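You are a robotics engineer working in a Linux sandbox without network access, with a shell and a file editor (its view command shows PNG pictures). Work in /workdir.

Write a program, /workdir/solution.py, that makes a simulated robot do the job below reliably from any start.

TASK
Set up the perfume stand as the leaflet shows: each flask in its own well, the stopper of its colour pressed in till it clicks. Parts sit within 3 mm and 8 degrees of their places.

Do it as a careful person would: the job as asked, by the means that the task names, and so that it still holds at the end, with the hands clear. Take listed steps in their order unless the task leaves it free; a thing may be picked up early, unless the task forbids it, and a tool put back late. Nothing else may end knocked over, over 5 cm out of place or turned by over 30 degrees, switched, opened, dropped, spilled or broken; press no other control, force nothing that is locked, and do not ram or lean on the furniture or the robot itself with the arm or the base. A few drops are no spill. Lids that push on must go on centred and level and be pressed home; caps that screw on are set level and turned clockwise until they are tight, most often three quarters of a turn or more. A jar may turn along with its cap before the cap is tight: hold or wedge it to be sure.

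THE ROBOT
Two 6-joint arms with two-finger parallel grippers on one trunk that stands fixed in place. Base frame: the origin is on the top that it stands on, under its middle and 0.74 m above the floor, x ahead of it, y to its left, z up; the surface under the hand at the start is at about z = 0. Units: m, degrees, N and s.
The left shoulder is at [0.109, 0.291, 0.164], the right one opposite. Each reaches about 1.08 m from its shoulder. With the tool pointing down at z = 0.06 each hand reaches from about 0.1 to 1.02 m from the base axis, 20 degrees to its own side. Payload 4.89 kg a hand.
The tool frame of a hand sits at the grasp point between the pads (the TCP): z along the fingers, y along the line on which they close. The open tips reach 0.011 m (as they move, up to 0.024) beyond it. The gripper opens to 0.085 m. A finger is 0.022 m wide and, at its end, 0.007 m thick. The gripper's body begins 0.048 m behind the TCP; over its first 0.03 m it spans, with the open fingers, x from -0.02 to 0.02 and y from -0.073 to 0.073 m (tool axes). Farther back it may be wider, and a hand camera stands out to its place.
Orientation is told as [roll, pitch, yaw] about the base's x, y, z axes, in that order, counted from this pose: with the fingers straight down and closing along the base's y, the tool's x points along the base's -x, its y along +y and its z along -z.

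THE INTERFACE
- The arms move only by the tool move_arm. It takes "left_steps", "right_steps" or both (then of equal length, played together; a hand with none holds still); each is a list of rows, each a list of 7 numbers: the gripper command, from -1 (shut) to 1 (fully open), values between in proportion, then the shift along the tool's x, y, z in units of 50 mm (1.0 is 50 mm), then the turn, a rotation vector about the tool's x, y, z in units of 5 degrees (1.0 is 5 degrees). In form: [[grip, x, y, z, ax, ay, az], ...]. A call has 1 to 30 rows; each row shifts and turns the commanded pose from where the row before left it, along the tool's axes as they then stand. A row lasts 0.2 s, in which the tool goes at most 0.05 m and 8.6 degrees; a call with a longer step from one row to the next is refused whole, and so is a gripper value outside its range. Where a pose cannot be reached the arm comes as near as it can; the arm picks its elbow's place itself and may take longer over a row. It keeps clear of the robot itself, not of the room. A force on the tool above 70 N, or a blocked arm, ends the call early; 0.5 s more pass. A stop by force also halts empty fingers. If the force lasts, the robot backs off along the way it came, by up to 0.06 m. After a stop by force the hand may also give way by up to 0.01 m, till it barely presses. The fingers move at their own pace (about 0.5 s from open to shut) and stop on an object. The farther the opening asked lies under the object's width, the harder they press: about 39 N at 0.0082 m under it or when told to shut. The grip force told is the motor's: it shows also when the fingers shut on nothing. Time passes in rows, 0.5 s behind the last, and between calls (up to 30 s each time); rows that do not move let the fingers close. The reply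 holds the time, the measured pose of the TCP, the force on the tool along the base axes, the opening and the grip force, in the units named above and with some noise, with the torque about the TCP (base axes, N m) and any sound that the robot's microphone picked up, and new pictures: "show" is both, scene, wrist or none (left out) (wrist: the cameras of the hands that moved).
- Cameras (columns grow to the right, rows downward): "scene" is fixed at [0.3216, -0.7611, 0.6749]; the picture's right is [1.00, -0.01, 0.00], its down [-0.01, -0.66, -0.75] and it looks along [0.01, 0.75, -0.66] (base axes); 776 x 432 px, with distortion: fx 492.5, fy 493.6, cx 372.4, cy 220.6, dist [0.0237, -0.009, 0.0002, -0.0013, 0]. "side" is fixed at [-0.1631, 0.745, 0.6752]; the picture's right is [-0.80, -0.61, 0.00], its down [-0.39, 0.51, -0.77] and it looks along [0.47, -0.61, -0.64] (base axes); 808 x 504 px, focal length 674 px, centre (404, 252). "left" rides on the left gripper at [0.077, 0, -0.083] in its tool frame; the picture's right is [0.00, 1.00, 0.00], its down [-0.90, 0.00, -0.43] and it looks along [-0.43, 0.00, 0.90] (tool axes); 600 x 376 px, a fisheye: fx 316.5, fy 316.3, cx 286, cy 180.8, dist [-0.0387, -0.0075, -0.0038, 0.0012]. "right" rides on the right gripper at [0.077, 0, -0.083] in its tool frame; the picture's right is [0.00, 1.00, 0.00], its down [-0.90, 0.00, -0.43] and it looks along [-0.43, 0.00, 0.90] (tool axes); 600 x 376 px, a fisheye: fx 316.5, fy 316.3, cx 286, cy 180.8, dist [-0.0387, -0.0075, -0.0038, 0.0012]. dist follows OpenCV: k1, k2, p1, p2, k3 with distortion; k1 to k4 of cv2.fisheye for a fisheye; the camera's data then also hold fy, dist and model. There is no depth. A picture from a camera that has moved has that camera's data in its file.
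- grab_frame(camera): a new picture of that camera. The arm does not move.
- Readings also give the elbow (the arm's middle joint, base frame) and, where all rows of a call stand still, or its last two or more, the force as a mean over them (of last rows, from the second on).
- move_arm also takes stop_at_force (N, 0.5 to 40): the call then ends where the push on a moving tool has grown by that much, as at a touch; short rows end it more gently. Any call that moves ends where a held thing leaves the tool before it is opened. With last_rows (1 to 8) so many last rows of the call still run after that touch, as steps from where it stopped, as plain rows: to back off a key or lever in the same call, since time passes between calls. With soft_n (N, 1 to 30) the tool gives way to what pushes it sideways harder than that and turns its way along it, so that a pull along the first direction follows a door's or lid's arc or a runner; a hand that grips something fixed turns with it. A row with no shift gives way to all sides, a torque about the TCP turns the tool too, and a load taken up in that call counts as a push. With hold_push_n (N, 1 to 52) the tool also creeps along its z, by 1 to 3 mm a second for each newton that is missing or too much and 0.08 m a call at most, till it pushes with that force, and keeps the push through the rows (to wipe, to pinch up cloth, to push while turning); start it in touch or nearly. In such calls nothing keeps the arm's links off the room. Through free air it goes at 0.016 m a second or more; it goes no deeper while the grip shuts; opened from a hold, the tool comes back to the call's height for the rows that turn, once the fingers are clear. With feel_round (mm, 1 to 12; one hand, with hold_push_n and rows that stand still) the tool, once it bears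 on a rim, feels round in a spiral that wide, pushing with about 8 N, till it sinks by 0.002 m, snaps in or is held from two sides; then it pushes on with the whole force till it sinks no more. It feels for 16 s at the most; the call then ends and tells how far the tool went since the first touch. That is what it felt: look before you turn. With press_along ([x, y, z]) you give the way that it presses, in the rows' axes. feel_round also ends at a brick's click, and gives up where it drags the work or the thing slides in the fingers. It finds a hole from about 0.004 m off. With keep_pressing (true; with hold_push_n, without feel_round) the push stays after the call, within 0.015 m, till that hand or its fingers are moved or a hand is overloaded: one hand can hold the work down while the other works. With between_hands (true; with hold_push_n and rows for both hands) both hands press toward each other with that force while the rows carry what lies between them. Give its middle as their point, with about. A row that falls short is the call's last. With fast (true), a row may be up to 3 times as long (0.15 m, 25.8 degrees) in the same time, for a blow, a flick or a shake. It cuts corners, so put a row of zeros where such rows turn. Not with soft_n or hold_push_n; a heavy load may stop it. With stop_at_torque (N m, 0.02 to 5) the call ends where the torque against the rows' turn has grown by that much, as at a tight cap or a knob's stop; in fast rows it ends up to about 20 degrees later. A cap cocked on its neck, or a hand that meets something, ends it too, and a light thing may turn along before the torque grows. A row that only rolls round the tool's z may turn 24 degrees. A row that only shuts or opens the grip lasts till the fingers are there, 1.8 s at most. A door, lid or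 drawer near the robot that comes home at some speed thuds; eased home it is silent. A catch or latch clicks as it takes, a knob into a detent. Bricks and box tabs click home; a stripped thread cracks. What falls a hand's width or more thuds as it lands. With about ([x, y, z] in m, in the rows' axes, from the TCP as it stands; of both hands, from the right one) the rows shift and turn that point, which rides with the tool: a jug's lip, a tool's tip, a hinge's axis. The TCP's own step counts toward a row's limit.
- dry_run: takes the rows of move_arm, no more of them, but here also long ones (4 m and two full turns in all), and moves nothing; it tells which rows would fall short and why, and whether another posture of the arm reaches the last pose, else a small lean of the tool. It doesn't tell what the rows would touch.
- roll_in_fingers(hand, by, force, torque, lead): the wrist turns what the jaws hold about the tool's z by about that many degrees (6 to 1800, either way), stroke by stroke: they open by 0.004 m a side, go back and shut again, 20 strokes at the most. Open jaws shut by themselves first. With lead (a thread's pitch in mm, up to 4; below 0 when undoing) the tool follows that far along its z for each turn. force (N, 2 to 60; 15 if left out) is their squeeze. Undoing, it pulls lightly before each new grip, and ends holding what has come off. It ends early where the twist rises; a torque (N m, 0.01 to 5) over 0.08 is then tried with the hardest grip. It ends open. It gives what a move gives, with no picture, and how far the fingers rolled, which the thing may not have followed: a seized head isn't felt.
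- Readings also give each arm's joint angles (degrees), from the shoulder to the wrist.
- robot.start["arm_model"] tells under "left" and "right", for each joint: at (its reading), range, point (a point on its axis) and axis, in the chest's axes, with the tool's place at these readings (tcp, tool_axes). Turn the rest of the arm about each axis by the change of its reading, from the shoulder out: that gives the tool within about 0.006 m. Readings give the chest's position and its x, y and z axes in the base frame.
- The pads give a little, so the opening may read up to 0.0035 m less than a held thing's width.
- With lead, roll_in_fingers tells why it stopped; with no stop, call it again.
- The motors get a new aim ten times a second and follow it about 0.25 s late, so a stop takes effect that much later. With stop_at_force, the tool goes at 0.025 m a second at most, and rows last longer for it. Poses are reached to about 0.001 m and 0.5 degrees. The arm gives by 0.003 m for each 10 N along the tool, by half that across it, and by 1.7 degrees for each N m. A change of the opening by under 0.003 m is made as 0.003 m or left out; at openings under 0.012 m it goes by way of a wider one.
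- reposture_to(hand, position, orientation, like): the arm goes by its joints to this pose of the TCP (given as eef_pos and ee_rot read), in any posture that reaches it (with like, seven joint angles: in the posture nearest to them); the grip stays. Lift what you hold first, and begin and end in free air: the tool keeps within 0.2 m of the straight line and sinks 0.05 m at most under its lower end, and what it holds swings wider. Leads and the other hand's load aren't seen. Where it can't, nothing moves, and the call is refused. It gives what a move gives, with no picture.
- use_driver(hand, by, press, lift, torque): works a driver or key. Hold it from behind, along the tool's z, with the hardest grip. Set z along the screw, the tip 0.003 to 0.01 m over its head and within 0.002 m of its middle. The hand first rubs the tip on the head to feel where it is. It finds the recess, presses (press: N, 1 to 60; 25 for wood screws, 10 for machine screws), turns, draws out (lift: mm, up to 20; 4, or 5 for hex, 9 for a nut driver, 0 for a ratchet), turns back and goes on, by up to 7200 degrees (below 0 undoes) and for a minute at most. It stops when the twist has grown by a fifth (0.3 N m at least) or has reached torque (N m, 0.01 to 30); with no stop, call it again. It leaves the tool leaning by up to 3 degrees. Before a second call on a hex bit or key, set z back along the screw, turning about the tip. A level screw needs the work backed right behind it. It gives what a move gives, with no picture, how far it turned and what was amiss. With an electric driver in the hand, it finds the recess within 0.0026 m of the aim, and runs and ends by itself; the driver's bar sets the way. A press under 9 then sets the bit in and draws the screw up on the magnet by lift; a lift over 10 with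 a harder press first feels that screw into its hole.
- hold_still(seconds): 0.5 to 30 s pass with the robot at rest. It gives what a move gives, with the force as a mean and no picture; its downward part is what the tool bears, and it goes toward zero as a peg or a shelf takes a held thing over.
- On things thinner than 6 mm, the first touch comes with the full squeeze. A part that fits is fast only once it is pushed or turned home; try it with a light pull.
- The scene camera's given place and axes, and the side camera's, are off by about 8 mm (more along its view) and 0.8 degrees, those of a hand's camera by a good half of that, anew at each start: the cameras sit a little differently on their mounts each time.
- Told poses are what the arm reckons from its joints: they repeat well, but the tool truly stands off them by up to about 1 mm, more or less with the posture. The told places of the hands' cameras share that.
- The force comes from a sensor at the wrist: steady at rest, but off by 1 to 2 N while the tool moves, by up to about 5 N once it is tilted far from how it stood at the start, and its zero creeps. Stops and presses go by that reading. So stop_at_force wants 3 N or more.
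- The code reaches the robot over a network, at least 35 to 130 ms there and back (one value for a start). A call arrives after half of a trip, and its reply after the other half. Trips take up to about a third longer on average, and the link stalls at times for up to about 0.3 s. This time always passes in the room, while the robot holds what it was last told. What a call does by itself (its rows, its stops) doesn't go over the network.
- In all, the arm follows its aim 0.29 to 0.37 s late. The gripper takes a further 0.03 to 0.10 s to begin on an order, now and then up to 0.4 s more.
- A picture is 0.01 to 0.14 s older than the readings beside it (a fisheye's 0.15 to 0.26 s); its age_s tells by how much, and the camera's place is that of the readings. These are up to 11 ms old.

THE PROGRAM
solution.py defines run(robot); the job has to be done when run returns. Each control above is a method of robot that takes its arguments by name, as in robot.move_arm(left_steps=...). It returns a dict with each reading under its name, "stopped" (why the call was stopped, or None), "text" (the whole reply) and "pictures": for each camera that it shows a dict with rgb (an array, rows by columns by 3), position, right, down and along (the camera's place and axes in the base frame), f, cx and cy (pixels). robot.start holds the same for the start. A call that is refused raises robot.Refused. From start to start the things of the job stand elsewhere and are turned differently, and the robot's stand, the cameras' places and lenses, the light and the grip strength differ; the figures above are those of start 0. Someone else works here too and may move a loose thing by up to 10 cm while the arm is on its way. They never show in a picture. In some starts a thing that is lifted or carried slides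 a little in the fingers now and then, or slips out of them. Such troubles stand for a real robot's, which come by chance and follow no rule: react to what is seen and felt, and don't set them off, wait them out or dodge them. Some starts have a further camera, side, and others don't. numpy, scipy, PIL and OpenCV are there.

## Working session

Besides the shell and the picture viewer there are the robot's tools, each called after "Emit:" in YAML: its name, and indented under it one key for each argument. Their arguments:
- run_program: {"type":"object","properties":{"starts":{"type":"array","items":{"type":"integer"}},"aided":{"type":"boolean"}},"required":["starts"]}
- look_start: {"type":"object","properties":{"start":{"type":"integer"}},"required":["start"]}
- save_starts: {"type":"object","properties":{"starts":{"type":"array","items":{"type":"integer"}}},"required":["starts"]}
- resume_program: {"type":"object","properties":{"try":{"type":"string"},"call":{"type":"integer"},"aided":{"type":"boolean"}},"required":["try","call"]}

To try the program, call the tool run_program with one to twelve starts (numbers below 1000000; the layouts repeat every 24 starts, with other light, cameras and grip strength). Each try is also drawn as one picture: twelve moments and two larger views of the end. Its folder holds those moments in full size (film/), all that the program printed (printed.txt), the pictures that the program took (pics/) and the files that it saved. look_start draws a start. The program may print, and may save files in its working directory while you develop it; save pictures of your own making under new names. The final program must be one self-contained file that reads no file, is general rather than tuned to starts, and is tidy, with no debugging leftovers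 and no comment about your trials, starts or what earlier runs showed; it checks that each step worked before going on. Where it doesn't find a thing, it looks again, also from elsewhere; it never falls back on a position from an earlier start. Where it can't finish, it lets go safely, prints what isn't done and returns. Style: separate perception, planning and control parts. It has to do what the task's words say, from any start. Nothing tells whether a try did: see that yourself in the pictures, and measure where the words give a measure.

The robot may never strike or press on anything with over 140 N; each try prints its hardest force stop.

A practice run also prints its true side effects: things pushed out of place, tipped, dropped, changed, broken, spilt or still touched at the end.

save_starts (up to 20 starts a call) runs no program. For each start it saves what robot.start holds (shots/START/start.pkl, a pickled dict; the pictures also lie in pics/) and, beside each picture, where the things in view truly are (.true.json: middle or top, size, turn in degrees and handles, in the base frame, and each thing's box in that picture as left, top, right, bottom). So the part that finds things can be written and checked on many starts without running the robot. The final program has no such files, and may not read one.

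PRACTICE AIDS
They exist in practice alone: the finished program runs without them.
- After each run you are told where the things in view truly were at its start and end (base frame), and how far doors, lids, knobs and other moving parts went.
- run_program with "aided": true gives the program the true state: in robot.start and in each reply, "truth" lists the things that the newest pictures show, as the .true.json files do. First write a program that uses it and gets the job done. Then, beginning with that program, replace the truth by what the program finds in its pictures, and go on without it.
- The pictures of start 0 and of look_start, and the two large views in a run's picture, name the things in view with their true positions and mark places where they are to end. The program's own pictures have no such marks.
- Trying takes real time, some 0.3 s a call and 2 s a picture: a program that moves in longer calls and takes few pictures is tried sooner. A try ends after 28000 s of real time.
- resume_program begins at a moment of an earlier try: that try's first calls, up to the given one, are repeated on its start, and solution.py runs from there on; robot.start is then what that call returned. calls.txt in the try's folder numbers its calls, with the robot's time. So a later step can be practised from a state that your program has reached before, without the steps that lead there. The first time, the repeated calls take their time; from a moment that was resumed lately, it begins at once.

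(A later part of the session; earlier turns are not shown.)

```bash
cd /workdir && cat src/b1_view.py src/b2_looks.py
```

```text
# ======================================================================================
# PERCEPTION
# ======================================================================================

# Per colour: hue and its spread in degrees, and the saturation from which it counts.
HUES = {"red": (350, 16, 0.45), "orange": (27, 10, 0.6), "green": (130, 45, 0.2),
        "blue": (230, 22, 0.3), "gold": (45, 14, 0.45), "clay": (17, 9, 0.52)}
EDGE_FLOOR = 0.035


@dataclass
class Mount:
    """How a hand's camera truly sits, in the axes of its told place."""
    offset: np.ndarray = field(default_factory=pose)


def sample(image, pixels):
    """Values of an image at (N, P, 2) pixel positions; zero outside it."""
    return cv2.remap(image, pixels.astype(np.float32), None, cv2.INTER_LINEAR)


def free_sight(eye, points, blocks):
    """For each point, the share of the way from the eye to it that is free of the blocks."""
    shares = np.ones(len(points))
    for frame, half, rounding in blocks:
        start = (eye - frame[:3, 3]) @ frame[:3, :3]
        span = (points - eye) @ frame[:3, :3] + 1e-12
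        first, second = (-half - rounding - start) / span, (half + rounding - start) / span
        enter, leave = np.minimum(first, second).max(axis=1), np.maximum(first, second).min(axis=1)
        shares = np.where((0 < enter) & (enter < np.minimum(leave, shares)), enter, shares)
    return shares


class View:
    """A picture from a hand's fisheye camera, with what is needed to read it."""

    def __init__(self, picture, mount, tool, width):
        axes = np.stack([picture["right"], picture["down"], picture["along"]], axis=1)
        self.told = pose(picture["position"], Rotation.from_matrix(axes).as_matrix())
        self.mount, self.tool = mount, tool
        self.focal = np.array([picture["f"], picture["fy"]])
        self.centre = np.array([picture["cx"], picture["cy"]])
        self.lens = np.append(picture["dist"][::-1], 1.0)
        self.rgb = cv2.GaussianBlur(np.asarray(picture["rgb"], np.float32), (0, 0), 0.7)
        self.fingers = [block(tool @ pose((0, 0, -0.08)), (0.036, 0.05, 0.032))]
        for side, (y, z, *half) in itertools.product((1, -1), (
                (4, 5, 11, 3.5, 19), (10, -3, 11, 5, 20), (17, -36, 21, 18, 21))):
            self.fingers.append(block(tool @ pose((0, side * (width / 2 + y * MM), z * MM)),
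                                      np.array(half) * MM))

    @property
    def camera(self):
        return self.told @ self.mount.offset

    @property
    def eye(self):
        return self.camera[:3, 3]

    def project(self, points):
        local = (points - self.eye) @ self.camera[:3, :3]
        aside = np.hypot(local[..., 0], local[..., 1]) + 1e-12
        angle = np.minimum(np.arctan2(aside, local[..., 2]), 1.5)
        scale = angle * np.polyval(self.lens, angle**2) / aside
        return local[..., :2] * scale[..., None] * self.focal + self.centre

    def rays(self, pixels):
        flat = (pixels - self.centre) / self.focal
        bent = angle = np.linalg.norm(flat, axis=-1, keepdims=True) + 1e-12
        for _ in range(8):
            angle = bent / np.polyval(self.lens, np.minimum(angle, 1.5) ** 2)
        return np.concatenate([flat * np.sin(angle) / bent, np.cos(angle)], -1) @ self.camera[:3, :3].T

    def sees(self, points, blocks=()):
        pixels = self.project(points)
        inside = ((pixels > 3) & (pixels < np.array(self.rgb.shape[1::-1]) - 4)).all(axis=1)
        inside &= np.linalg.norm((pixels - self.centre) / self.focal, axis=1) < 0.98
        return inside & (free_sight(self.eye, points, self.fingers + list(blocks)) > 0.99)

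    def image_of(self, value_of_rays):
        rows, columns = self.rgb.shape[:2]
        pixels = np.stack(np.meshgrid(np.arange(1.5, columns, 4), np.arange(1.5, rows, 4)), axis=-1)
        values = value_of_rays(self.rays(pixels).reshape(-1, 3)).reshape(pixels.shape[:2])
        return cv2.resize(values.astype(np.float32), (columns, rows))

    def open(self):
        """1 where the picture shows the room and not the robot."""
        return self.image_of(lambda rays: self.sees(self.eye + rays))

    def depths(self, blocks, ignored):
        """How far each pixel sees down from the eye; 0 where it shows one of the `ignored` blocks."""
        def depth(rays):
            ends = self.eye + 2 * rays
            return (np.minimum(self.eye[2], -2 * rays[:, 2] * free_sight(self.eye, ends, blocks))
                    * (free_sight(self.eye, ends, ignored) == 1))

        return self.image_of(depth) * self.open

    def colours(self):
        """For each colour, how surely each pixel has it. The grey table sets the white balance."""
        logs = np.log(self.rgb[::4, ::4][self.open[::4, ::4] > 0.5] + 1)
        logs = logs[(logs.min(axis=1) > np.quantile(logs.min(axis=1), 0.5))]
        tints = logs - logs.mean(axis=1, keepdims=True)
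        tint = np.array([0.08, 0.0, -0.08])
        for spread in (0.2, 0.1, 0.05, 0.05):
            weights = np.exp(-np.sum((tints - tint) ** 2, axis=1) / spread**2) + 1e-30
            tint = weights @ tints / weights.sum()
        hsv = cv2.cvtColor(self.rgb / np.exp(tint, dtype=np.float32), cv2.COLOR_RGB2HSV)
        hue, saturation, value = cv2.split(hsv)
        vivid = np.clip((saturation * value - 8) / 10, 0, 1) * self.open
        maps = {}
        for name, (middle, spread, least) in HUES.items():
            off = np.abs((hue - middle + 180) % 360 - 180) / spread
            maps[name] = (np.clip(2.5 - 2 * off, 0, 1) * vivid
                          * np.clip(0.5 + (saturation - least) / 0.15, 0, 1))
        around = cv2.morphologyEx(value, cv2.MORPH_CLOSE, np.ones((21, 21)))
        maps["dark"] = np.clip((0.55 - (value + 8) / (around + 8)) / 0.15, 0, 1) * self.open
        return maps

    def edges(self):
        """The squared colour gradient as a vector at twice its angle, and its strength."""
        level = 8 * (cv2.GaussianBlur(self.rgb, (0, 0), 4) + 15)
        slopes = [cv2.Sobel(self.rgb, cv2.CV_32F, *order) / level for order in ((1, 0), (0, 1))]
        dx, dy = (2 * slope - slope.mean(axis=2, keepdims=True) for slope in slopes)
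        return np.stack([dx * dx - dy * dy, 2 * dx * dy, dx * dx + dy * dy], axis=-1).mean(axis=2)

    def soft_edges(self):
        return cv2.GaussianBlur(self.edges[..., :2] / (self.edges[..., 2:] + EDGE_FLOOR**2), (0, 0), 1.2)


# ---- finding a thing by its colours

@dataclass
class Patch:
    """Points in a thing's frame that show a colour, and points around them that do not."""
    colour: str
    inside: np.ndarray
    outside: np.ndarray
    weight: float = 1.0


def nudged(at, pivot, steps):
    """A pose moved by each of some steps (N, 6): shifts along and turns about the pivot's axes."""
    moves = np.tile(np.eye(4), (len(steps), 1, 1))
    moves[:, :3, 3], moves[:, :3, :3] = steps[:, :3], Rotation.from_rotvec(steps[:, 3:]).as_matrix()
    return pivot @ moves @ np.linalg.inv(pivot) @ at


def flat_spread(shift, angle):
    return shift, shift, 0, 0, 0, angle


class ColourSearch:
    """Scores poses of a thing by its patches. `blocks` may hide it; `ignored` ones could pass for it."""

    def __init__(self, views, patches, blocks=(), ignored=()):
        self.patches = patches
        self.views = [(view, view.depths(blocks, ignored)) for view in views]

    def share(self, colour, points):
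        """How much of each set of points (N, P, 3) has a colour where it is in sight."""
        coloured, seen = 0.0, 0.2 * np.sqrt(len(self.views))
        for view, depths in self.views:
            pixels = view.project(points)
            in_sight = sample(depths, pixels) > np.maximum(0.95 * (view.eye[2] - points[..., 2]), 0.01)
            coloured += (sample(view.colours[colour], pixels) * in_sight).mean(axis=1)
            seen += in_sight.mean(axis=1)
        return coloured / seen

    def contrast(self, patch, poses):
        inside, outside = (self.share(patch.colour, apply(poses, points))
                           for points in (patch.inside, patch.outside))
        return np.maximum(inside - 2 * outside, 0)

    def score(self, poses):
        logs = [np.log(self.contrast(patch, poses) + 0.05) for patch in self.patches]
        return np.exp(np.average(logs, 0, [patch.weight for patch in self.patches])) - 0.05

    def seeds(self, patch, levels, count):
        """The likeliest places of a patch's middle, from the blobs of its colour, at the given heights."""
        points = [np.append(TABLE_MIDDLE, 0)]
        for view, depths in self.views:
            blobs = np.uint8((view.colours[patch.colour] > 0.5) & (depths > view.eye[2] / 2))
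            *_, stats, middles = cv2.connectedComponentsWithStats(blobs)
            rays = view.rays(middles[1:][stats[1:, cv2.CC_STAT_AREA] > 6])
            points += [view.eye + rays * (level - view.eye[2]) / rays[:, 2:] for level in levels]
        points = np.vstack(points)
        points = points[(np.abs(points[:, :2] - TABLE_MIDDLE) < TABLE_HALF).all(axis=1)][:30000]
        radius = np.ptp(patch.inside[:, :2], axis=0).min() / 2
        votes = (self.share(patch.colour, points[:, None] + radius * directions(12))
                 - 3 * self.share(patch.colour, points[:, None] + 0.1 * directions(12) * [1, 1, 0.1]))
        chosen = []
        while len(chosen) < count and votes.max() > 0.05:
            chosen.append(points[votes.argmax()])
            votes[np.linalg.norm(points - chosen[-1], axis=1) < 18 * MM + 2 * radius] = 0
        return chosen

    def refine(self, at, spread, middle=(0, 0, 0)):
        """The best pose within about `spread` (base axes, about a point of the thing), and its score."""
        rng = np.random.default_rng(0)
        for scale in (1.0, 0.6, 0.35, 0.2):
            pivot, steps = pose(apply(at, [middle])[0]), scale * rng.uniform(-1, 1, (200, 6)) * spread
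            best = np.argsort(-self.score(nudged(at, pivot, steps)))[:4]
            at = nudged(at, pivot, steps[best].mean(axis=0, keepdims=True))[0]
        return at, self.score(at[None])[0]


# ---- measuring a thing by its outline: short pieces (N, 2, 3) of the edges that an eye in its frame sees

class Edges:
    """The visible pieces of an outline in one view, and how they move with the thing."""

    def __init__(self, view, outline, at, blocks):
        pieces = outline(apply(np.linalg.inv(at), [view.eye])[0])
        pieces = pieces[view.sees(apply(at, pieces.mean(axis=1)), blocks)]
        ends = view.project(apply(at, pieces))
        along = ends[:, 1] - ends[:, 0]
        self.view, self.model, self.pixels = view, pieces.mean(axis=1), ends.mean(axis=1)
        self.points = apply(at, self.model)
        self.lengths = np.minimum(np.linalg.norm(along, axis=1), 5.0)
        self.normals = unit(along) @ [[0, 1], [-1, 0]]
        nx, ny = self.normals.T
        self.doubled = np.stack([nx * nx - ny * ny, 2 * nx * ny], axis=1).astype(np.float32)

    def motion(self, pivot):
        """Pixel motion (6, P, 2) for unit shifts along and turns about the pivot's axes."""
        axes = pivot[:3, :3].T[:, None]
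        moves = np.concatenate([axes + 0 * self.points, np.cross(axes, self.points - pivot[:3, 3])])
        return (self.view.project(self.points + 1e-5 * moves) - self.view.project(self.points)) / 1e-5

    def support(self, shifts):
        """How much edge lies under the pieces, for each set of pixel shifts (N, P, 2)."""
        found = sample(self.view.soft_edges, self.pixels + shifts)
        return np.maximum((found * self.doubled).sum(axis=-1), 0) ** 2 @ self.lengths

    def match(self, reach):
        """For each piece, the offset of the likeliest edge along its normal, and a weight."""
        steps = np.arange(-2 * reach - 1, 2 * reach + 1.1, 0.5)
        found = sample(self.view.edges, self.pixels[:, None] + steps[:, None] * self.normals[:, None])
        power = np.maximum((found[..., :2] * self.doubled[:, None]).sum(axis=-1), 0)
        sure = (power / (found[..., 2] + EDGE_FLOOR**2 / 2))[:, 1:-1] ** 2
        strength = ndimage.gaussian_filter1d(np.sqrt(power), 0.8, axis=1)
        before, peak, after = strength[:, :-2], strength[:, 1:-1], strength[:, 2:]
        offsets = steps[1:-1] + 0.25 * (after - before) / np.maximum(2 * peak - before - after, 1e-9)
        weights = (peak >= before) * (peak > after) * sure * np.exp(-0.5 * (offsets / reach) ** 2)
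        best = np.arange(len(weights)), weights.argmax(axis=1)
        return np.where(weights[best] > 0, offsets[best], 0.0), weights[best]


def visible_edges(views, outline, at, blocks):
    found = [Edges(view, outline, at, blocks) for view in views]
    return [edges for edges in found if len(edges.pixels) > 5]


def fit_outline(views, outline, at, spread, blocks=(), pivot=None, trials=1500):
    """Moves a thing till its outline lies on the edges in the views.

    It may shift along and turn about the pivot's axes (else its own) by about `spread`.
    Gives the pose and the share of the outline that is borne out.
    """
    def moved(step):
        return nudged(at, pivot, step[None] * spread)[0]

    spread, pivot = np.array(spread, float), at if pivot is None else pivot
    step, rng = np.zeros(6), np.random.default_rng(0)
    for scale in (1.0, 0.35) if trials else ():
        tries = scale * rng.uniform(-1, 1, (trials, 6)) * (np.arange(trials) > 0)[:, None]
        support = np.zeros(trials)
        for edges in visible_edges(views, outline, moved(step), blocks):
            support += edges.support(np.tensordot(tries * spread, edges.motion(pivot), 1))
        strayed = np.sum(((step + tries) * (spread > 0)) ** 2, axis=1)
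        step = step + tries[np.argmax(support * (1 - 0.02 * strayed))]
    quality = 0.0
    for reach in (2.0, 1.5, 1.0, 1.0, 0.8, 0.8):
        normal, pull, borne, total = 20 * np.eye(6), -20 * step, 0.0, 30.0
        for edges in visible_edges(views, outline, moved(step), blocks):
            offsets, weights = edges.match(reach)
            rates = (edges.motion(pivot) * edges.normals).sum(axis=-1) * spread[:, None]
            weights = weights * edges.lengths
            normal, pull = normal + rates * weights @ rates.T, pull + rates @ (weights * offsets)
            borne, total = borne + weights.sum(), total + edges.lengths.sum()
        step, quality = step + np.linalg.solve(normal, pull), borne / total
    return moved(step), quality


# ---- how the things look

# Profiles from foot to top in mm: height, radius, share of the flask's own section, drawn as an edge.
FLASK_PROFILE = ((0, 0, 0, 0), (0, 0, 1, 1), (36, 0, 1, 1), (39.6, 0, 1, 1), (45, 0, 1, 0),
                 (52.4, 9.2, 0, 1), (70, 9.2, 0, 1), (70, 6.4, 0, 1), (70, 0, 0, 0))
STOPPER_PROFILE = ((-46.5, 0, 0, 0), (-46.5, 1.6, 0, 0), (-28.9, 1.6, 0, 0), (-23.5, 4.5, 0, 0),
                   (-14.5, 4.5, 0, 0), (-14.5, 7.5, 0, 0), (-12.5, 7.5, 0, 1), (-12.5, 4.7, 0, 1),
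                   (-6.9, 9.0, 0, 0), (7.5, 8.9, 0, 0), (13.9, 5.7, 0, 0), (19.5, 1.3, 0, 0), (19.5, 0, 0, 0))
# A flask's section as faces: bearing in degrees and distance in mm; each has its like opposite.
FLASK_FACES = {"red": [(bearing, 18) for bearing in range(0, 180, 5)],
               "orange": [(0, 16.5), (45, 21.9), (90, 16.5), (135, 21.9)],
               "green": [(0, 17), (60, 17), (120, 17)],
               "blue": [(0, 22), (45, 20.9), (90, 11.5), (135, 20.9)]}
# The flasks in the leaflet's two lower drawings, in mm on the sheet.
LEAFLET_PRINT = (("green", 125, 71), ("blue", -39, 63), ("blue", 169, 71), ("green", -79, 70),
                 ("red", 36, 71), ("red", -160, 88))


def rectangle_edges(middle, half, spacing):
    corners = np.array(middle) + np.array([(1, 1, 0), (-1, 1, 0), (-1, -1, 0), (1, -1, 0)]) * (*half[:2], 0)
    pieces = []
    for start, end in zip(corners, np.roll(corners, -1, axis=0)):
        points = np.linspace(start, end, 2 + int(np.linalg.norm(end - start) / spacing))
        pieces.append(np.stack([points[:-1], points[1:]], axis=1))
    return np.concatenate(pieces)


def bar_outline(_eye):
    return np.concatenate([rectangle_edges((x, BAR_Y, STAND_TOP), BAR_HALF, 1.5 * MM)
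                           for x in WELL_X.values()])


class PartOutline:
    """A part as a stack of rings; gives its silhouette and drawn edges for an eye."""

    def __init__(self, part):
        profile = np.array(FLASK_PROFILE if part[0] == "flask" else STOPPER_PROFILE, float)
        rings = [profile[:1]]
        for low, high in zip(profile, profile[1:]):
            rings.append(np.linspace(low, high, 2 + int((high[0] - low[0]) / 1.5))[1:])
            rings[-1][:-1, 3] = 0
        heights, radii, shares, drawn = np.vstack(rings).T[..., None]
        angles = np.linspace(0, 2 * np.pi, 73 if part[0] == "flask" else 33)
        bearings, distances = np.array(FLASK_FACES[part[1]]).T[..., None]
        section = 1 / np.max(np.abs(np.cos(angles - bearings * DEG)) / distances, axis=0)
        self.radii, self.heights = (radii + shares * section) * MM, heights[:, 0] * MM
        self.drawn = drawn[1:-1] > 0
        self.mesh = mesh = np.dstack([self.radii * np.cos(angles), self.radii * np.sin(angles),
                                      heights * MM + 0 * angles])
        self.normals = np.cross(mesh[:-1, 1:] - mesh[1:, :-1], mesh[1:, 1:] - mesh[:-1, :-1])

    def __call__(self, eye):
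        mesh = self.mesh
        facing = ((eye - mesh[1:, 1:]) * self.normals).sum(axis=-1) > 0
        lengthwise = facing != np.roll(facing, 1, axis=1)
        around = (facing[:-1] != facing[1:]) | (facing[1:] & self.drawn)
        pieces = np.vstack([np.stack([mesh[:-1, :-1], mesh[1:, :-1]], axis=2)[lengthwise],
                            np.stack([mesh[1:-1, :-1], mesh[1:-1, 1:]], axis=2)[around]])
        middles = pieces.mean(axis=1, keepdims=True)
        sight = middles + np.geomspace(MM, 60 * MM, 16)[:, None] * unit(eye - middles)
        return pieces[~self.holds(sight).any(axis=1)]

    def holds(self, points):
        x, y, z = np.moveaxis(points, -1, 0)
        rings = np.interp(z, self.heights, np.arange(len(self.heights)))
        angles = np.arctan2(y, x) / (2 * np.pi) % 1 * (self.radii.shape[1] - 1)
        return np.hypot(x, y) < ndimage.map_coordinates(self.radii, [rings, angles], order=1) - 0.2 * MM


def flat_patch(colour, middle, half, frame=np.eye(4)):
    half = np.array(half)
    inside, outside = (rectangle_edges(middle, size, 0.6 * size.max()).mean(axis=1)
                       for size in (half - half.min() / 2, half + half.min()))
    return Patch(colour, apply(frame, inside), apply(frame, outside))


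def solid_patch(colour, height, half, around, weight=1.0):
    """An ellipsoid on the thing's axis, within a ball that is free of the colour; sizes in mm."""
    return Patch(colour, (UP * height + directions(30) * half) * MM,
                 (UP * height + directions(20) * around) * MM, weight)


def part_patches(part):
    kind, colour = part
    if kind == "stopper":
        plug, wand = solid_patch("gold", -20, (3.5, 3.5, 7), 0), solid_patch("gold", -36, (0.7, 0.7, 9), 16)
        return [solid_patch(colour, 2, (8, 8, 14), 28, 1.5),
                Patch("gold", np.vstack([plug.inside, wand.inside[::2]]), wand.outside)]
    return [solid_patch(colour, 32, (*(BODY_HALF[colour] / MM - 2), 15), 58, 2.0),
            solid_patch("gold", 61, (8, 8, 9), 30)]


OUTLINES = {part: PartOutline(part) for part in PARTS}
PATCHES = {
    "stand": [flat_patch(colour, (WELL_X[colour], BAR_Y, STAND_TOP), BAR_HALF) for colour in COLOURS[::-1]],
    "rack": [flat_patch("dark", (x, 0, RACK_SIZE[2]), (4.5 * MM, 4.5 * MM)) for x in RACK_HOLE_X],
    "leaflet": [flat_patch(colour, (x * MM, y * MM, 0), (12 * MM, 10 * MM), pose(rotation=turn("x", LEAFLET_SLOPE)))
                for colour, x, y in LEAFLET_PRINT],
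    "pot": [solid_patch("clay", 45, 40, 110)],
    **{part: part_patches(part) for part in PARTS}}
```

```bash
cd /workdir && cat src/b3_things.py
```

```text
# ---- finding and following the things

def best_of(fits):
    """The one with the highest score among (pose, score) pairs."""
    return max(fits, key=lambda fit: fit[1], default=(None, 0.0))


def find_fixture(views, name, ignored=()):
    """The pose on the table, and the score, of the stand, the rack or the leaflet."""
    search = ColourSearch(views, PATCHES[name], ignored=ignored)
    poses = [np.eye(4)]
    for patch in search.patches[:2]:
        middle = patch.inside.mean(axis=0)
        for seed in search.seeds(patch, middle[2:], 5 + 20 // len(views)):
            poses += [flat_pose(*seed[:2], yaw * DEG, seed[2]) @ pose(-middle) for yaw in range(0, 360, 2)]
    return search.refine(poses[search.score(np.array(poses)).argmax()], flat_spread(6 * MM, 3 * DEG))


def calibrate(views, stand):
    """Finds how one hand's camera sits from its views of the stand's bars; gives the stand's pose."""
    def sighting(view, at, reach):
        edges = Edges(view, bar_outline, at, ())
        offsets, weights = edges.match(reach)
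        return edges, edges.pixels + offsets[:, None] * edges.normals, np.sqrt(weights)

    def misfit(values):
        views[0].mount.offset = pose(values[:3], Rotation.from_rotvec(values[3:6]).as_matrix())
        at = stand @ flat_pose(*values[6:])
        errors = [weights * ((edges.view.project(apply(at, edges.model)) - seen) * edges.normals).sum(1)
                  for edges, seen, weights in sightings]
        return np.concatenate(errors + [values[:3] / 0.01, values[3:6] / 0.01])

    sightings, values = [], np.zeros(9)
    for view in views:
        at, _ = find_fixture([view], "stand")
        at, score = ColourSearch([view], PATCHES["stand"]).refine(at, (0.006, 0.006, 0.012, 0, 0, 0.01))
        at, quality = fit_outline([view], bar_outline, at, [0.01] * 3 + [0.03] * 3, trials=0)
        if score > 0.3 and quality > 0.3:
            sightings.append(sighting(view, at, 1.0))
    if len(sightings) < 3:
        raise Setback("the stand's bars are not seen well")
    for reach in (2.0, 1.0, 1.0):
        values = optimize.least_squares(misfit, values, x_scale=0.001, loss="soft_l1", f_scale=0.5).x
        misfit(values)
        sightings = [sighting(edges.view, stand @ flat_pose(*values[6:]), reach) for edges, *_ in sightings]
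    return stand @ flat_pose(*values[6:])


def clutter(scene):
    """The leaflet and the pots, whose colours could be taken for a part's."""
    return thing_blocks(replace(scene, stand=None, rack=None, parts={}))


def find_pots(views, scene):
    search, pots = ColourSearch(views, PATCHES["pot"], ignored=thing_blocks(scene)), []
    for seed in search.seeds(search.patches[0], [0.045], 12):
        at, score = search.refine(pose(seed * [1, 1, 0]), flat_spread(0.04, 0))
        if score > 0.25 and all(np.linalg.norm(at[:2, 3] - pot) > 0.06 for pot in pots):
            pots.append(at[:2, 3])
    return pots


def read_landmarks(views):
    """A scene with the stand and the leaflet, which can be made out before the cameras are calibrated."""
    fits = {name: find_fixture(views, name) for name in ("stand", "leaflet")}
    return Scene(**{name: at for name, (at, score) in fits.items() if score > 0.14})


def read_scene(views):
    scene = read_landmarks(views)
    update_boxes(views, scene)
    scene.pots = find_pots(views, scene)
    for part in PARTS[::-1]:
        update_part(views, scene, part)
    return scene


def update_boxes(views, scene):
    """Notes where the stand and the rack now are, as far as the views show them."""
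    stand, score = find_fixture(views, "stand", clutter(scene))
    if score > 0.35:
        scene.move_stand(fit_outline(views, bar_outline, stand, flat_spread(3 * MM, DEG), trials=0)[0])
    rack, score = find_fixture(views, "rack", thing_blocks(scene, ["rack"]))
    if score > 0.42:
        scene.rack = rack


def part_search(views, scene, part):
    kind, colour = part
    twin = ("stopper" if kind == "flask" else "flask", colour)
    alike = [block(scene.stand @ pose((WELL_X[colour], BAR_Y, STAND_TOP)), (*BAR_HALF, 0), MM)]
    if twin in scene.parts:
        alike += part_blocks(twin, scene.parts[twin])
    return ColourSearch(views, PATCHES[part], thing_blocks(scene, [part]), clutter(scene) + alike)


def update_part(views, scene, part):
    """Looks for a part anywhere and in any pose, in views from several sides."""
    search, fits = part_search(views, scene, part), []
    middle = search.patches[0].inside.mean(axis=0)

    def best_near(point, resting):
        for scale in (1.0, 0.6):
            poses = [pose(point, axes) @ pose(-middle) for axes in Rotation.random(200, 0).as_matrix()]
            poses = np.array([scene.settled(part, at) for at in poses[:100]] if resting else poses)
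            spread = flat_spread(10 * MM, 20 * DEG) if resting else [10 * MM] * 3 + [20 * DEG] * 3
            at, score = search.refine(poses[search.score(poses).argmax()], scale * np.array(spread), middle)
            point = apply(at, [middle])[0]
        return at, score

    for seed in search.seeds(search.patches[0], np.arange(0.01, 0.12, 0.01), 5):
        (free, free_score), (rest, score) = best_near(seed, False), best_near(seed, True)
        likely = 0.75 if part[0] == "flask" and rest[2, 2] < 0.5 else 1.0
        fits.append((rest, likely * score) if score > 0.75 * free_score else (free, free_score / 2))
    at, score = best_of(fits)
    update_part.debug = fits
    if score > 0.1:
        scene.parts[part] = at


def fit_part(views, scene, part, at, shift):
    """Fits a part's outline in the ways that it is free to move; gives the pose and the fit's quality."""
    spread = flat_spread(shift, 8 * DEG)
    if len(views) > 1 and not scene.rests(part, at):
        spread = [4 * MM] * 3 + [8 * DEG] * 3
    elif part[0] == "stopper" and at[2, 2] > 0.9:
        spread = (2 * MM, 2 * MM, 4 * MM, 0, 0, 0)
    return fit_outline(views, OUTLINES[part], at, spread, thing_blocks(scene, [part]), pose(middle_of(part, at)))


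def track_part(views, scene, part, at):
    """The exact pose of a part that is within a few millimetres of `at`, or None."""
    at, quality = fit_part(views, scene, part, at, 4 * MM)
    track_part.debug = quality, 0
    if part[0] == "stopper" and at[2, 2] > 0.9:
        head = apply(at[None], PATCHES[part][0].inside)
        quality *= ColourSearch(views, PATCHES[part]).share(part[1], head)[0] > 0.4
    return at if quality > (0.27 if part[0] == "flask" and at[2, 2] < 0.9 else 0.32) else None


def measure_part(views, scene, part, at):
    """The exact pose of a part that is only roughly at `at`, or None."""
    if at[2, 2] < 0.9:
        search = ColourSearch(views, PATCHES[part], thing_blocks(scene, [part]))
        at, _ = search.refine(at, flat_spread(12 * MM, 20 * DEG), search.patches[0].inside.mean(axis=0))
    starts = [at]
    if part[0] == "flask":
        starts = [at @ flat_pose(0, 0, spin * DEG) for spin in range(0, 360 // SYMMETRY[part[1]], 15)]
        if scene.rests(part, at) and at[2, 2] < 0.9:
            starts = [scene.settled(part, start) for start in starts]
    at, _ = best_of(fit_part(views, scene, part, start, 9 * MM) for start in starts)
    return track_part(views, scene, part, at)


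def track_stand(view, scene, held):
    """The stand's exact pose, from its bars or, under a held stopper, from that one's flask; or None."""
    part, in_hand = held
    blocks = part_blocks(part, view.tool @ in_hand)
    if part[0] == "flask":
        stand, quality = fit_outline([view], bar_outline, scene.stand, flat_spread(4 * MM, DEG),
                                     blocks + thing_blocks(scene, ["stand"]), scene.home(part))
    else:
        flask = "flask", part[1]
        at = scene.parts[flask]
        found, quality = fit_outline([view], OUTLINES[flask], at, flat_spread(4 * MM, 0),
                                     blocks + thing_blocks(scene, [flask]))
        stand = shifted(scene.stand, (found - at)[:3, 3])
    track_stand.debug = quality
    return stand if quality > 0.25 else None


def track_held(view, part, in_hand):
    """How a part now sits in the fingers, or None. It may have slid and turned between the pads."""
    at, closing = view.tool @ in_hand, view.tool[:3, 1]
    across = unit(np.cross(closing, at[:3, 2]) + 1e-3 * view.tool[:3, 0])
    pivot = pose(apply(view.tool, [UP * (FINGER_TIP - 7 * MM)])[0],
                 np.stack([across, closing, np.cross(across, closing)], axis=1))
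    seen_across = 1 - (across @ unit(pivot[:3, 3] - view.eye)) ** 2
    spread = np.array([4 * MM * seen_across, MM, 7 * MM, 1.5 * DEG, 6 * DEG, 7 * DEG * (part[0] == "flask")])
    still = fit_outline([view], OUTLINES[part], at, spread * (0, 1, 0.1, 1, 0, 0.3), (), pivot, 200)
    slid, quality = fit_outline([view], OUTLINES[part], at, spread, (), pivot, 5000)
    track_held.debug = still[1], quality
    at, quality = best_of([still, (slid, 0.88 * quality)])
    return np.linalg.inv(view.tool) @ at if quality > 0.25 else None
```

```bash
cd /workdir && cat src/c_kin.py src/d_plan.py
```

```text
# ======================================================================================
# PLANNING
# ======================================================================================

# The right arm; the left one is its mirror image, with the same joint readings.
SHOULDER = np.array([0.06, -0.42, 0.164])
UPPER_ARM, FOREARM, WRIST_LINK, TOOL_LINK = 0.425, 0.392, 0.1, 0.242
UPPER_OFFSET, HOUSING_OFFSET, FOREARM_OFFSET, WRIST_OFFSET = 0.138, 0.165, 0.007, 0.134
JOINT_LOW = np.array([-75, -48, 16, -55, 28, -166]) * DEG
JOINT_HIGH = np.array([110, 100, 156, 235, 152, 166]) * DEG
PARKED = np.array([70, -5, 40, 35, 90, 0]) * DEG
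MIRROR = np.diag([1.0, -1.0, 1.0, 1.0])
LINK_RADII = np.array([0.074, 0.07, 0.06, 0.062, 0.045, 0.048, 0.048, 0.046])
LINK_BALLS = ((1, [1.0]), (2, [0.3, 0.6, 1.0]), (3, [0, 0.5]), (4, np.linspace(0, 0.9, 8)),
              (5, [0, 0.35, 0.7]), (6, [-0.2, 0.15, 0.5]), (7, [-0.2, 0.1, 0.45]))

FRONT_WALL_X, SIDE_WALL_Y = 0.75, 0.68
ARM_MARGIN = 8 * MM


def arm_chain(hand, joints):
    """Tool poses (N, 4, 4) and the two ends of each link (N, 8, 2, 3)."""
    pan, lift, elbow, wrist, bend, roll = np.atleast_2d(joints).T[..., None]
    out = np.hstack([np.cos(pan), np.sin(pan), 0 * pan])
    side = np.cross(UP, out)
    pitch = lift + elbow - wrist
    link = np.cos(pitch) * out - np.sin(pitch) * UP
    z = np.cos(bend) * side - np.sin(bend) * (np.sin(pitch) * out + np.cos(pitch) * UP)
    x = -np.cos(roll) * link - np.sin(roll) * np.cross(z, link)
    shoulder = SHOULDER + 0 * out
    knee = shoulder + UPPER_ARM * (np.sin(lift) * out + np.cos(lift) * UP)
    cuff = knee + FOREARM * (np.sin(lift + elbow) * out + np.cos(lift + elbow) * UP)
    centre = cuff + WRIST_OFFSET * side + WRIST_LINK * link
    links = np.array([(shoulder - 0.14 * UP, shoulder),
                      (shoulder, shoulder + HOUSING_OFFSET * side),
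                      (shoulder + UPPER_OFFSET * side, knee + UPPER_OFFSET * side),
                      (knee + HOUSING_OFFSET * side, knee + FOREARM_OFFSET * side),
                      (knee + FOREARM_OFFSET * side, cuff + FOREARM_OFFSET * side),
                      (cuff + FOREARM_OFFSET * side, cuff + WRIST_OFFSET * side),
                      (cuff + WRIST_OFFSET * side, centre),
                      (centre, centre + 0.13 * z)]).transpose(2, 0, 1, 3)
    tools = np.tile(np.eye(4), (len(z), 1, 1))
    tools[:, :3] = np.stack([x, np.cross(z, x), z, centre + TOOL_LINK * z], axis=-1)
    if hand == "left":
        return MIRROR @ tools @ MIRROR, links * [1, -1, 1]
    return tools, links


def arm_joints(hand, tools):
    """Joint angles (N, 6) of the elbow-up posture for tool poses; NaN where out of reach."""
    tools = np.reshape(tools, (-1, 4, 4))
    if hand == "left":
        tools = MIRROR @ tools @ MIRROR
    x, z = tools[:, :3, 0], tools[:, :3, 2]
    centre = tools[:, :3, 3] - TOOL_LINK * z - SHOULDER
    with np.errstate(invalid="ignore"):
        radius = np.hypot(centre[:, 0], centre[:, 1])
        pan = wrap(np.arctan2(centre[:, 1], centre[:, 0]) - np.arcsin(WRIST_OFFSET / radius))
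        out = np.stack([np.cos(pan), np.sin(pan), 0 * pan], axis=1)
        bend = np.arccos(np.sum(z * np.cross(UP, out), axis=1))
        pitch = np.arctan2(-np.sum(z * out, axis=1), -z[:, 2])
        link = np.cos(pitch)[:, None] * out - np.sin(pitch)[:, None] * UP
        cuff = centre - WRIST_LINK * link
        ahead, above = np.sum(cuff * out, axis=1), cuff[:, 2]
        elbow = np.arccos((ahead**2 + above**2 - UPPER_ARM**2 - FOREARM**2)
                          / (2 * UPPER_ARM * FOREARM))
    lift = np.arctan2(ahead, above) - np.arctan2(FOREARM * np.sin(elbow),
                                                 UPPER_ARM + FOREARM * np.cos(elbow))
    roll = np.arctan2(-np.sum(x * np.cross(z, link), axis=1), -np.sum(x * link, axis=1))
    return np.stack([pan, lift, elbow, lift + elbow - pitch, bend, roll], axis=1)


def joint_slack(joints):
    """How far (radians) postures keep from the joints' ends and the shoulder's singularity."""
    _, lift, elbow, wrist, _, _ = joints.T
    ahead = (UPPER_ARM * np.sin(lift) + FOREARM * np.sin(lift + elbow)
             + WRIST_LINK * np.cos(lift + elbow - wrist))
    slack = np.minimum(joints - JOINT_LOW, JOINT_HIGH - joints).min(axis=1)
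    return np.nan_to_num(np.minimum(slack, 4 * (ahead - 0.09)), nan=-1.0)


def finger_tip(opening):
    """How far the fingertips stand beyond the TCP; they draw back as they open."""
    return min(FINGER_TIP, np.sqrt(0.057**2 - (opening / 2 - 0.0063) ** 2) - 0.033)


def hand_balls(opening):
    """Balls (x, y, z, radius) in the tool frame that cover the gripper and its camera."""
    half, tip = opening / 2 / MM, finger_tip(opening) / MM
    balls = [(0, 0, -76, 28), (0, 0, -116, 43), (0, 0, -150, 44), (-35, 0, -99, 29),
             (81, 0, -95, 26), (52, 0, -112, 15)]
    for side in (-1, 1):
        balls += [(x, side * (half + 3.3), tip - z, 3.6) for x in (-7.6, 0, 7.6) for z in (3.5, 10)]
        balls += [(x, side * (half + 6.3), tip - z, 7) for x in (-4.5, 4.5) for z in (14, 23, 32)]
        balls += [(x, side * (half + y), tip - 53, 12) for x in (-8, 8) for y in (8, 22)]
        balls += [(0, side * (0.6 * half + 26), -50, 21), (0, side * (0.2 * half + 45), -70, 22)]
    return np.array(balls) * MM


def part_balls(part):
    """Balls in a part's own frame that cover it while it is carried."""
    kind, colour = part
    if kind == "stopper":
        return np.array([(0, 0, z, r) for z, r in ((9, 10), (-4, 11), (-20, 7), (-32, 4),
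                                                   (-43, 4))]) * MM
    x, y = BODY_HALF[colour] - 7 * MM
    body = [(i * x, j * y, z * MM, 10 * MM) for i in (-1, 1) for j in (-1, 1) for z in (9, 23, 37)]
    return np.array(body + [(0, 0, 60 * MM, 12 * MM)])


def robot_blocks(hand, tool):
    """The post between the arms, and one arm as it stands."""
    ends = arm_chain(hand, arm_joints(hand, tool))[1][0]
    links = [rod(a, b, radius + 5 * MM) for (a, b), radius in zip(ends, LINK_RADII)]
    gripper = block(tool @ pose((0.022, 0, -0.06)), (0.07, 0.06, 0.07), 0.02)
    post = [block(pose((-0.008, 0, 0.088)), (0.08, 0.024, 0.01), 0.005),
            block(pose(), (0.03, 0.03, 0.04), 0.022), rod((0, 0, 0.1), (-0.26, 0, 1.0), 0.025)]
    return links + [gripper] + post


class Space:
    """The room that one arm has, with its fingers at some opening and perhaps a part in them."""

    def __init__(self, hand, other_tool, things, opening, load=None):
        self.hand, self.things = hand, things
        self.robot = robot_blocks(other_hand(hand), other_tool)
        self.balls = hand_balls(opening)
        if load is not None:
            part, in_hand = load
            balls = part_balls(part)
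            self.balls = np.vstack([self.balls, np.c_[apply(in_hand, balls[:, :3]), balls[:, 3]]])

    def clearance(self, joints):
        """The least distance from anything, for each posture; below 0 where it is not allowed."""
        joints = np.atleast_2d(joints)
        slack = joint_slack(joints)
        result = np.where(slack < 0, 0.1 * slack, 1.0)
        near = slack > -10 * DEG
        if near.any():
            result[near] = np.minimum(result[near], self._gaps(joints[near]))
        return result

    def clearance_at(self, tools):
        return self.clearance(arm_joints(self.hand, tools)).reshape(np.shape(tools)[:-2])

    def _gaps(self, joints):
        tools, ends = arm_chain(self.hand, joints)
        links = np.concatenate([[link] * len(shares) for link, shares in LINK_BALLS])
        shares = np.concatenate([shares for _, shares in LINK_BALLS])[:, None]
        centres = np.concatenate([ends[:, links, 0] * (1 - shares) + ends[:, links, 1] * shares,
                                  apply(tools, self.balls[:, :3])], axis=1)
        radii = np.concatenate([LINK_RADII[links], self.balls[:, 3]])
        links = np.concatenate([links, [8] * len(self.balls)])
        bulky = radii > 14 * MM
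        radii = radii + ARM_MARGIN * bulky
        gaps = np.minimum(block_gaps(self.things, centres, radii),
                          block_gaps(self.robot, centres, radii + ARM_MARGIN * ~bulky))
        table = centres[..., 2] - radii + np.where(radii < 8 * MM, 10 * MM, 0)
        walls = np.minimum(FRONT_WALL_X - centres[..., 0], SIDE_WALL_Y - centres[..., 1]) - radii
        least = np.minimum(gaps, np.minimum(table, walls)).min(axis=1)
        for link, first in ((0, 5), (1, 6), (2, 6), (4, 8)):
            chosen = links >= first
            start, span = ends[:, link, :1], ends[:, link, 1:] - ends[:, link, :1]
            offset = centres[:, chosen] - start
            share = np.clip((offset * span).sum(-1) / (span * span).sum(-1), 0, 1)[..., None]
            apart = np.linalg.norm(offset - share * span, axis=-1) - radii[chosen]
            least = np.minimum(least, apart.min(axis=1) - LINK_RADII[link] - 5 * MM)
        return least

    def route(self, start, goal, rng, level=False):
        """Tool poses along a clear way between two poses. `level` keeps the tool's lean."""
        ends = arm_joints(self.hand, [start, goal])
        if not np.isfinite(ends).all():
            raise Setback("a pose is out of reach")
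        for margin in (15 * MM, 6 * MM, 1 * MM):
            for count in (0, 40):
                nodes = np.vstack([ends, self._waypoints(start, goal, count, margin, rng, level)])
                path = self._shortest(nodes, margin)
                if path:
                    return arm_chain(self.hand, np.vstack(path))[0]
        raise Setback("no clear way for the arm")

    def _waypoints(self, start, goal, count, margin, rng, level):
        tools = [shifted(end, UP * rise) for end in (start, goal) for rise in (0.04, 0.1, 0.2)]
        for _ in range(count):
            end = (start, goal)[rng.integers(2)]
            place = (start + rng.random() * (goal - start))[:3, 3] + rng.normal(0, 0.1, 3)
            place[2] = max(place[2], rng.uniform(0.15, 0.4))
            lean = end[:3, :3] if level or rng.random() < 0.5 else TOOL_DOWN
            tools.append(pose(place, turn("z", rng.normal(0, 1.0)) @ lean))
        joints = arm_joints(self.hand, tools)
        return joints[self.clearance(joints) > margin]

    def _sweep(self, first, last):
        """Postures from one to another, so close that each is well within one row's step."""
        probes = arm_chain(self.hand, np.linspace(first, last, 9))[0]
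        steps = np.array([gap_between(a, b) for a, b in zip(probes, probes[1:])])
        count = int(np.ceil(8 * np.max(steps / [15 * MM, 3.5 * DEG]))) + 2
        return np.linspace(first, last, count)

    def _shortest(self, nodes, margin):
        """Shortest way from node 0 to node 1; legs are checked only once they are wanted."""
        ends = arm_chain(self.hand, nodes[:2])[0][:, :3, 3]
        end_gaps = self.clearance(nodes[:2]) - 0.5 * MM
        weights = np.array([1.5, 1.5, 1.0, 0.6, 0.6, 0.3])
        cost = np.linalg.norm((nodes[:, None] - nodes) * weights, axis=-1) + 0.05
        legs = {}
        for _ in range(150):
            before = csgraph.dijkstra(cost, indices=1, return_predecessors=True)[1]
            if before[0] < 0:
                return None
            path = [0]
            while path[-1] != 1:
                path.append(before[path[-1]])
            for a, b in zip(path, path[1:]):
                if (a, b) in legs:
                    continue
                sweep = self._sweep(nodes[a], nodes[b])
                places = arm_chain(self.hand, sweep)[0][:, None, :3, 3]
                eased = (end_gaps + 0.1 * np.linalg.norm(places - ends, axis=-1)).min(axis=1)
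                if (self.clearance(sweep) < np.minimum(margin, eased)).any():
                    cost[a, b] = cost[b, a] = 0
                    break
                legs[a, b] = sweep[1:]
            else:
                return [legs[leg] for leg in zip(path, path[1:])]
        return None


@dataclass
class Grasp:
    tool: np.ndarray
    in_hand: np.ndarray  # the part's pose in the tool frame
    width: float
    opening: float
    cost: float


@dataclass
class Transfer:
    """Which hand takes a part, how, and to which pose of the part."""
    hand: str
    grasp: Grasp
    goal: np.ndarray
    to_insert: bool
    cost: float


LIFT = {"flask": 35 * MM, "stopper": 45 * MM}
UPRIGHT_TILTS = ((0, 1), (20, 1), (20, -1), (35, 1), (35, -1))  # degrees, side of the camera
STEM_GRIPS = ((-28, 9.2, 90), (-41, 3.2, 90), (-47, 3.2, 90),  # mm along it, mm wide, degrees
              (-45, 3.2, 65), (-45, 3.2, 115))


def parked_tool(hand):
    return arm_chain(hand, PARKED)[0][0]


def free_space(scene, hand, opening, without=(), load=None):
    """An arm's room while the other one is parked."""
    return Space(hand, parked_tool(other_hand(hand)), scene_blocks(scene, without), opening, load)


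def awkwardness(space, tools, rises=(0,)):
    """A cost for each tool pose and the way straight up from it; infinite where it is blocked."""
    joints = arm_joints(space.hand, [shifted(tools, UP * rise) for rise in rises])
    gaps = space.clearance(joints).reshape(len(rises), -1).min(axis=0)
    slack = joint_slack(joints).reshape(len(rises), -1).min(axis=0)
    cost = 4 * np.exp(-np.abs(gaps) / (6 * MM)) + np.exp(-np.abs(slack) / (8 * DEG))
    return np.where(gaps > 0.5 * MM, cost, np.inf)


def side_grasp(point, closing, approach, overreach):
    """The tool pose whose pads cover `point` and end `overreach` below it."""
    axes = np.stack([np.cross(closing, approach), closing, approach], axis=1)
    across, along = unit(-axes[2, [0, 2]])
    inset = min(FINGER_HALF_WIDTH, overreach / 2 / max(abs(across), 1e-6))
    on_pad = (np.sign(across) * (FINGER_HALF_WIDTH - inset), 0,
              FINGER_TIP - (overreach - inset * abs(across)) / along)
    return pose(point - axes @ on_pad, axes)


def grasps(part, at, to_insert):
    """Ways to take a flask by its neck or a stopper by its head.

    A stopper that is only to be laid elsewhere may also be taken by its stem or its two ends.
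    """
    flask = part[0] == "flask"
    axis = at[:3, 2]
    below = unit(axis * axis[2] - UP)
    found = []

    def add(station, width, play, cost, tilt, side, flank=below):
        point = at[:3, 3] + station * axis
        approach = np.sin(tilt * DEG) * flank - np.cos(tilt * DEG) * axis
        if approach[2] < -0.3:
            overreach = min(9 * MM, point[2] - 2 * MM, width / 2 + 3.5 * MM)
            tool = side_grasp(point, side * np.cross(axis, flank), approach, overreach)
            found.append(Grasp(tool, np.linalg.inv(tool) @ at, width, width + play, cost))

    grip = (NECK_MIDDLE, 2 * NECK_RADIUS) if flask else (0.0, 2 * HEAD_RADIUS)
    if axis[2] > 0.8:
        for spin, (tilt, side) in itertools.product(range(0, 360, 15), UPRIGHT_TILTS):
            add(*grip, 15 * MM, tilt / 7, tilt, side, at[:3, :3] @ turn("z", spin * DEG)[0])
        return found
    for play, cost in ((12 * MM, 0.0), (6 * MM, 1.0)):
        for tilt in range(24, 67, 7):
            add(*grip, play, cost + abs(tilt - 45) / 25, tilt, 1)
        if flask or not to_insert:
            for tilt, side in itertools.product(range(60, 136, 15), (1, -1)):
                add(*grip, play, cost + 2 * flask + abs(tilt - 90) / 45, tilt, side)
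        if not flask and not to_insert:
            for side, (station, width, tilt) in itertools.product((1, -1), STEM_GRIPS):
                add(station * MM, width * MM, play + 3 * MM, cost + 2 - width / 10, tilt, side)
    if not flask and not to_insert and abs(axis[2]) < 0.1:
        length = HEAD_POINT + WAND_DROP
        middle = at[:3, 3] + axis * (HEAD_POINT - length / 2) + UP * (finger_tip(length) - FINGER_TIP)
        for side, aside in itertools.product((1, -1), (-5 * MM, 0, 5 * MM)):
            tool = side_grasp(middle, side * axis, below, 5.5 * MM) @ pose((aside, 0, 0))
            found.append(Grasp(tool, np.linalg.inv(tool) @ at, length, length + 9 * MM, 2.5))
    return found


def home_poses(scene, part):
    """All the poses of a part that count as its place."""
    count = SYMMETRY[part[1]] if part[0] == "flask" else 24
    return np.array([scene.home(part) @ flat_pose(0, 0, 2 * np.pi * k / count)
                     for k in range(count)])


def clear_grasps(scene, hand, part, candidates):
    """The grasps that a hand can make, with their whole cost, cheapest first."""
    clear = []
    for opening in sorted({grasp.opening for grasp in candidates}):
        alike = [grasp for grasp in candidates if grasp.opening == opening]
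        costs = awkwardness(free_space(scene, hand, opening, [part]),
                            [grasp.tool for grasp in alike], np.linspace(0, LIFT[part[0]], 4))
        clear += [(cost + grasp.cost, grasp) for cost, grasp in zip(costs, alike) if cost < np.inf]
    return sorted(clear, key=lambda entry: entry[0])


def plan_transfer(scene, part, at, goals, to_insert, bias):
    """The cheapest way to carry a part to one of the goals, or None.

    `bias(hand, tools)` adds the job's own preferences for tool poses.
    """
    best, candidates = None, grasps(part, at, to_insert)
    for hand in HANDS:
        for cost, grasp in clear_grasps(scene, hand, part, candidates):
            cost += bias(hand, grasp.tool[None])[0]
            if best is not None and cost >= best.cost:
                continue
            places = goals @ np.linalg.inv(grasp.in_hand)
            empty = free_space(scene, hand, grasp.opening, [part, ("flask", part[1])])
            travel = np.abs(arm_joints(hand, places) - arm_joints(hand, grasp.tool)).sum(axis=1)
            costs = (cost + awkwardness(empty, places, (0, LIFT[part[0]]))
                     + 0.1 * np.nan_to_num(travel) + bias(hand, places))
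            index = np.argmin(costs)
            if costs[index] < (np.inf if best is None else best.cost):
                best = Transfer(hand, grasp, goals[index], to_insert, costs[index])
    return best


def free_spots(scene, part, near):
    """Roomy places on the table, the roomier and nearer first."""
    spots = np.array([(x, y, 0.02) for x in np.arange(0.2, 0.5, 0.03)
                      for y in np.arange(-0.48, 0.45, 0.03)])
    blocks = scene_blocks(scene, [part])
    for hand in HANDS:
        blocks += robot_blocks(hand, parked_tool(hand))
    room = block_gaps(blocks, spots, 0.0)
    worth = np.minimum(room, 0.11) - 0.1 * np.linalg.norm(spots - near, axis=1)
    return [spots[index, :2] for index in np.argsort(-worth) if room[index] > 0.05]


def resting_poses(part, at, spot):
    """Poses of a part at rest on the table at a spot, upright or lying as it is at `at`."""
    rest = on_table(part, at)
    rest[:2, 3] = 0
    return np.array([flat_pose(*spot, yaw) @ rest for yaw in np.arange(0, 360, 30) * DEG])


def plan_move(scene, part, bias):
    """Straight to the part's place if that goes well, else to a spot from where it does."""
    at, homes = scene.parts[part], home_poses(scene, part)
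    direct = plan_transfer(scene, part, at, homes, True, bias)
    if direct is not None and direct.cost < 4:
        return direct
    candidates = grasps(part, at, False)
    if not any(clear_grasps(scene, hand, part, candidates) for hand in HANDS):
        return None
    for spot in free_spots(scene, part, at[:3, 3])[:32:4]:
        stops = resting_poses(part, at, spot)
        onward = [plan_transfer(scene, part, stop, homes, True, bias) for stop in stops]
        costs = np.array([np.inf if plan is None else plan.cost for plan in onward])
        good = costs < min(costs.min() + 0.5, 6.0)
        detour = plan_transfer(scene, part, at, stops[good], False, bias) if good.any() else None
        if detour is not None:
            detour.cost += costs.min()
            return detour if direct is None or detour.cost < direct.cost else direct
    return direct


def plan_set_down(scene, hand, part, in_hand, at, width):
    """A pose on the table in which a held part can be left: a flask upright if it can be."""
    space = free_space(scene, hand, width + 10 * MM)
    lying = pose(rotation=TOOL_DOWN) @ in_hand
    for like in (np.eye(4), lying) if part[0] == "flask" else (lying,):
        for spot in free_spots(scene, part, at[:3, 3])[::3]:
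            goals = resting_poses(part, like, spot)
            costs = awkwardness(space, goals @ np.linalg.inv(in_hand), (0, LIFT[part[0]]))
            if costs.min() < 3:
                return goals[costs.argmin()]
    raise Setback(f"there is no place to set the {name_of(part)} down")


def plan_shove(scene, part, origins):
    """A short push of the rack, or else the stand, that frees a part wedged against it.

    Gives the thing's name, the hand, and the tool's first and last pose; or None.
    """
    candidates = grasps(part, scene.parts[part], False)
    for (name, size), worst in itertools.product(BOXES.items(), (3.0, np.inf)):
        at = getattr(scene, name)
        if at is None:
            continue
        others = scene_blocks(scene, [name, part] + scene.installed() * (name == "stand"))
        others += [item for hand in HANDS for item in robot_blocks(hand, parked_tool(hand))]
        cover = np.array(list(itertools.product(np.linspace(-0.5, 0.5, 21), (-0.5, 0, 0.5), [0.3])))
        for length, (axis, sign) in itertools.product((15 * MM, 22 * MM, 30 * MM),
                                                      ((1, 1), (1, -1), (0, 1), (0, -1))):
            way = sign * at[:3, axis]
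            moved = shifted(at, way * length)
            if (way @ (scene.parts[part] - at)[:3, 3] > 0
                    or gap_between(origins[name], moved)[0] > 35 * MM
                    or block_gaps(others, apply(moved, cover * size), 0.0).min() < 2 * MM):
                continue
            after = replace(scene, **{name: moved})
            if not any(cost < worst for hand in HANDS
                       for cost, _ in clear_grasps(after, hand, part, candidates)):
                continue
            touch = at[:3, 3] - way * (size[axis] / 2 + FINGER_HALF_WIDTH) + UP * (FINGER_TIP + 0.026)
            for hand, flip in itertools.product(HANDS[::-1], (0, np.pi)):
                tool = pose(touch, turn("z", np.arctan2(way[1], way[0]) + flip) @ TOOL_DOWN)
                ends = [shifted(tool, -way * 8 * MM), shifted(tool, way * length)]
                if awkwardness(free_space(scene, hand, 0.02, [name]), ends, (0, 0.04)).max() < 4:
                    return name, hand, *ends
    return None


def plan_press(scene, part, active, near):
    """The hand, and its pose with the shut fingertips on the point of a stopper that is home."""
    point = apply(scene.home(part), [UP * (HEAD_POINT + FINGER_TIP)])[0]
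    tools = [pose(point, turn("z", yaw * DEG) @ TOOL_DOWN) for yaw in range(0, 360, 15)]
    options = []
    for hand in HANDS:
        travel = np.abs(arm_joints(hand, tools) - arm_joints(active, near)).sum(axis=1)
        costs = awkwardness(free_space(scene, hand, 0.0, [part]), tools, (0, 0.03))
        costs += 0.1 * np.nan_to_num(travel) + (hand != active)
        options.append((costs.min(), hand, tools[costs.argmin()]))
    cost, hand, tool = min(options, key=lambda option: option[0])
    if cost == np.inf:
        raise Setback(f"no hand can press the {name_of(part)}")
    return hand, tool


def plan_looks(space, near, target, distance, lean=0.0, yaw=None):
    """Tool poses, best first, from which the hand's camera sees a point from above.

    `lean` is the wanted slant of the line of sight and `yaw` the wanted turn of the hand.
    """
    sight = turn("y", 15 * DEG)
    tools, costs = [], []
    for slant, spin, stretch in itertools.product((0, 15, 30, 45), range(0, 360, 30), (1, 1.3, 1.7)):
        for bearing in range(0, 360, 45 if slant else 360):
            axes = (turn("zyz", np.array([spin - bearing, slant, bearing]) * DEG)) @ TOOL_DOWN
            camera = target - stretch * distance * axes[:, 2]
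            tools.append(pose(camera - axes @ sight @ CAMERA_AT, axes @ sight))
            costs.append(abs(slant * DEG - lean) / (8 * DEG) + 5 * (stretch - 1)
                         + (0 if yaw is None else 3 * abs(wrap(spin * DEG - yaw))))
    travel = np.abs(arm_joints(space.hand, tools) - arm_joints(space.hand, near)).sum(axis=1)
    costs = costs + 3 * awkwardness(space, tools) + 0.25 * np.nan_to_num(travel)
    return [tools[index] for index in np.argsort(costs)[:5] if costs[index] < np.inf]
```

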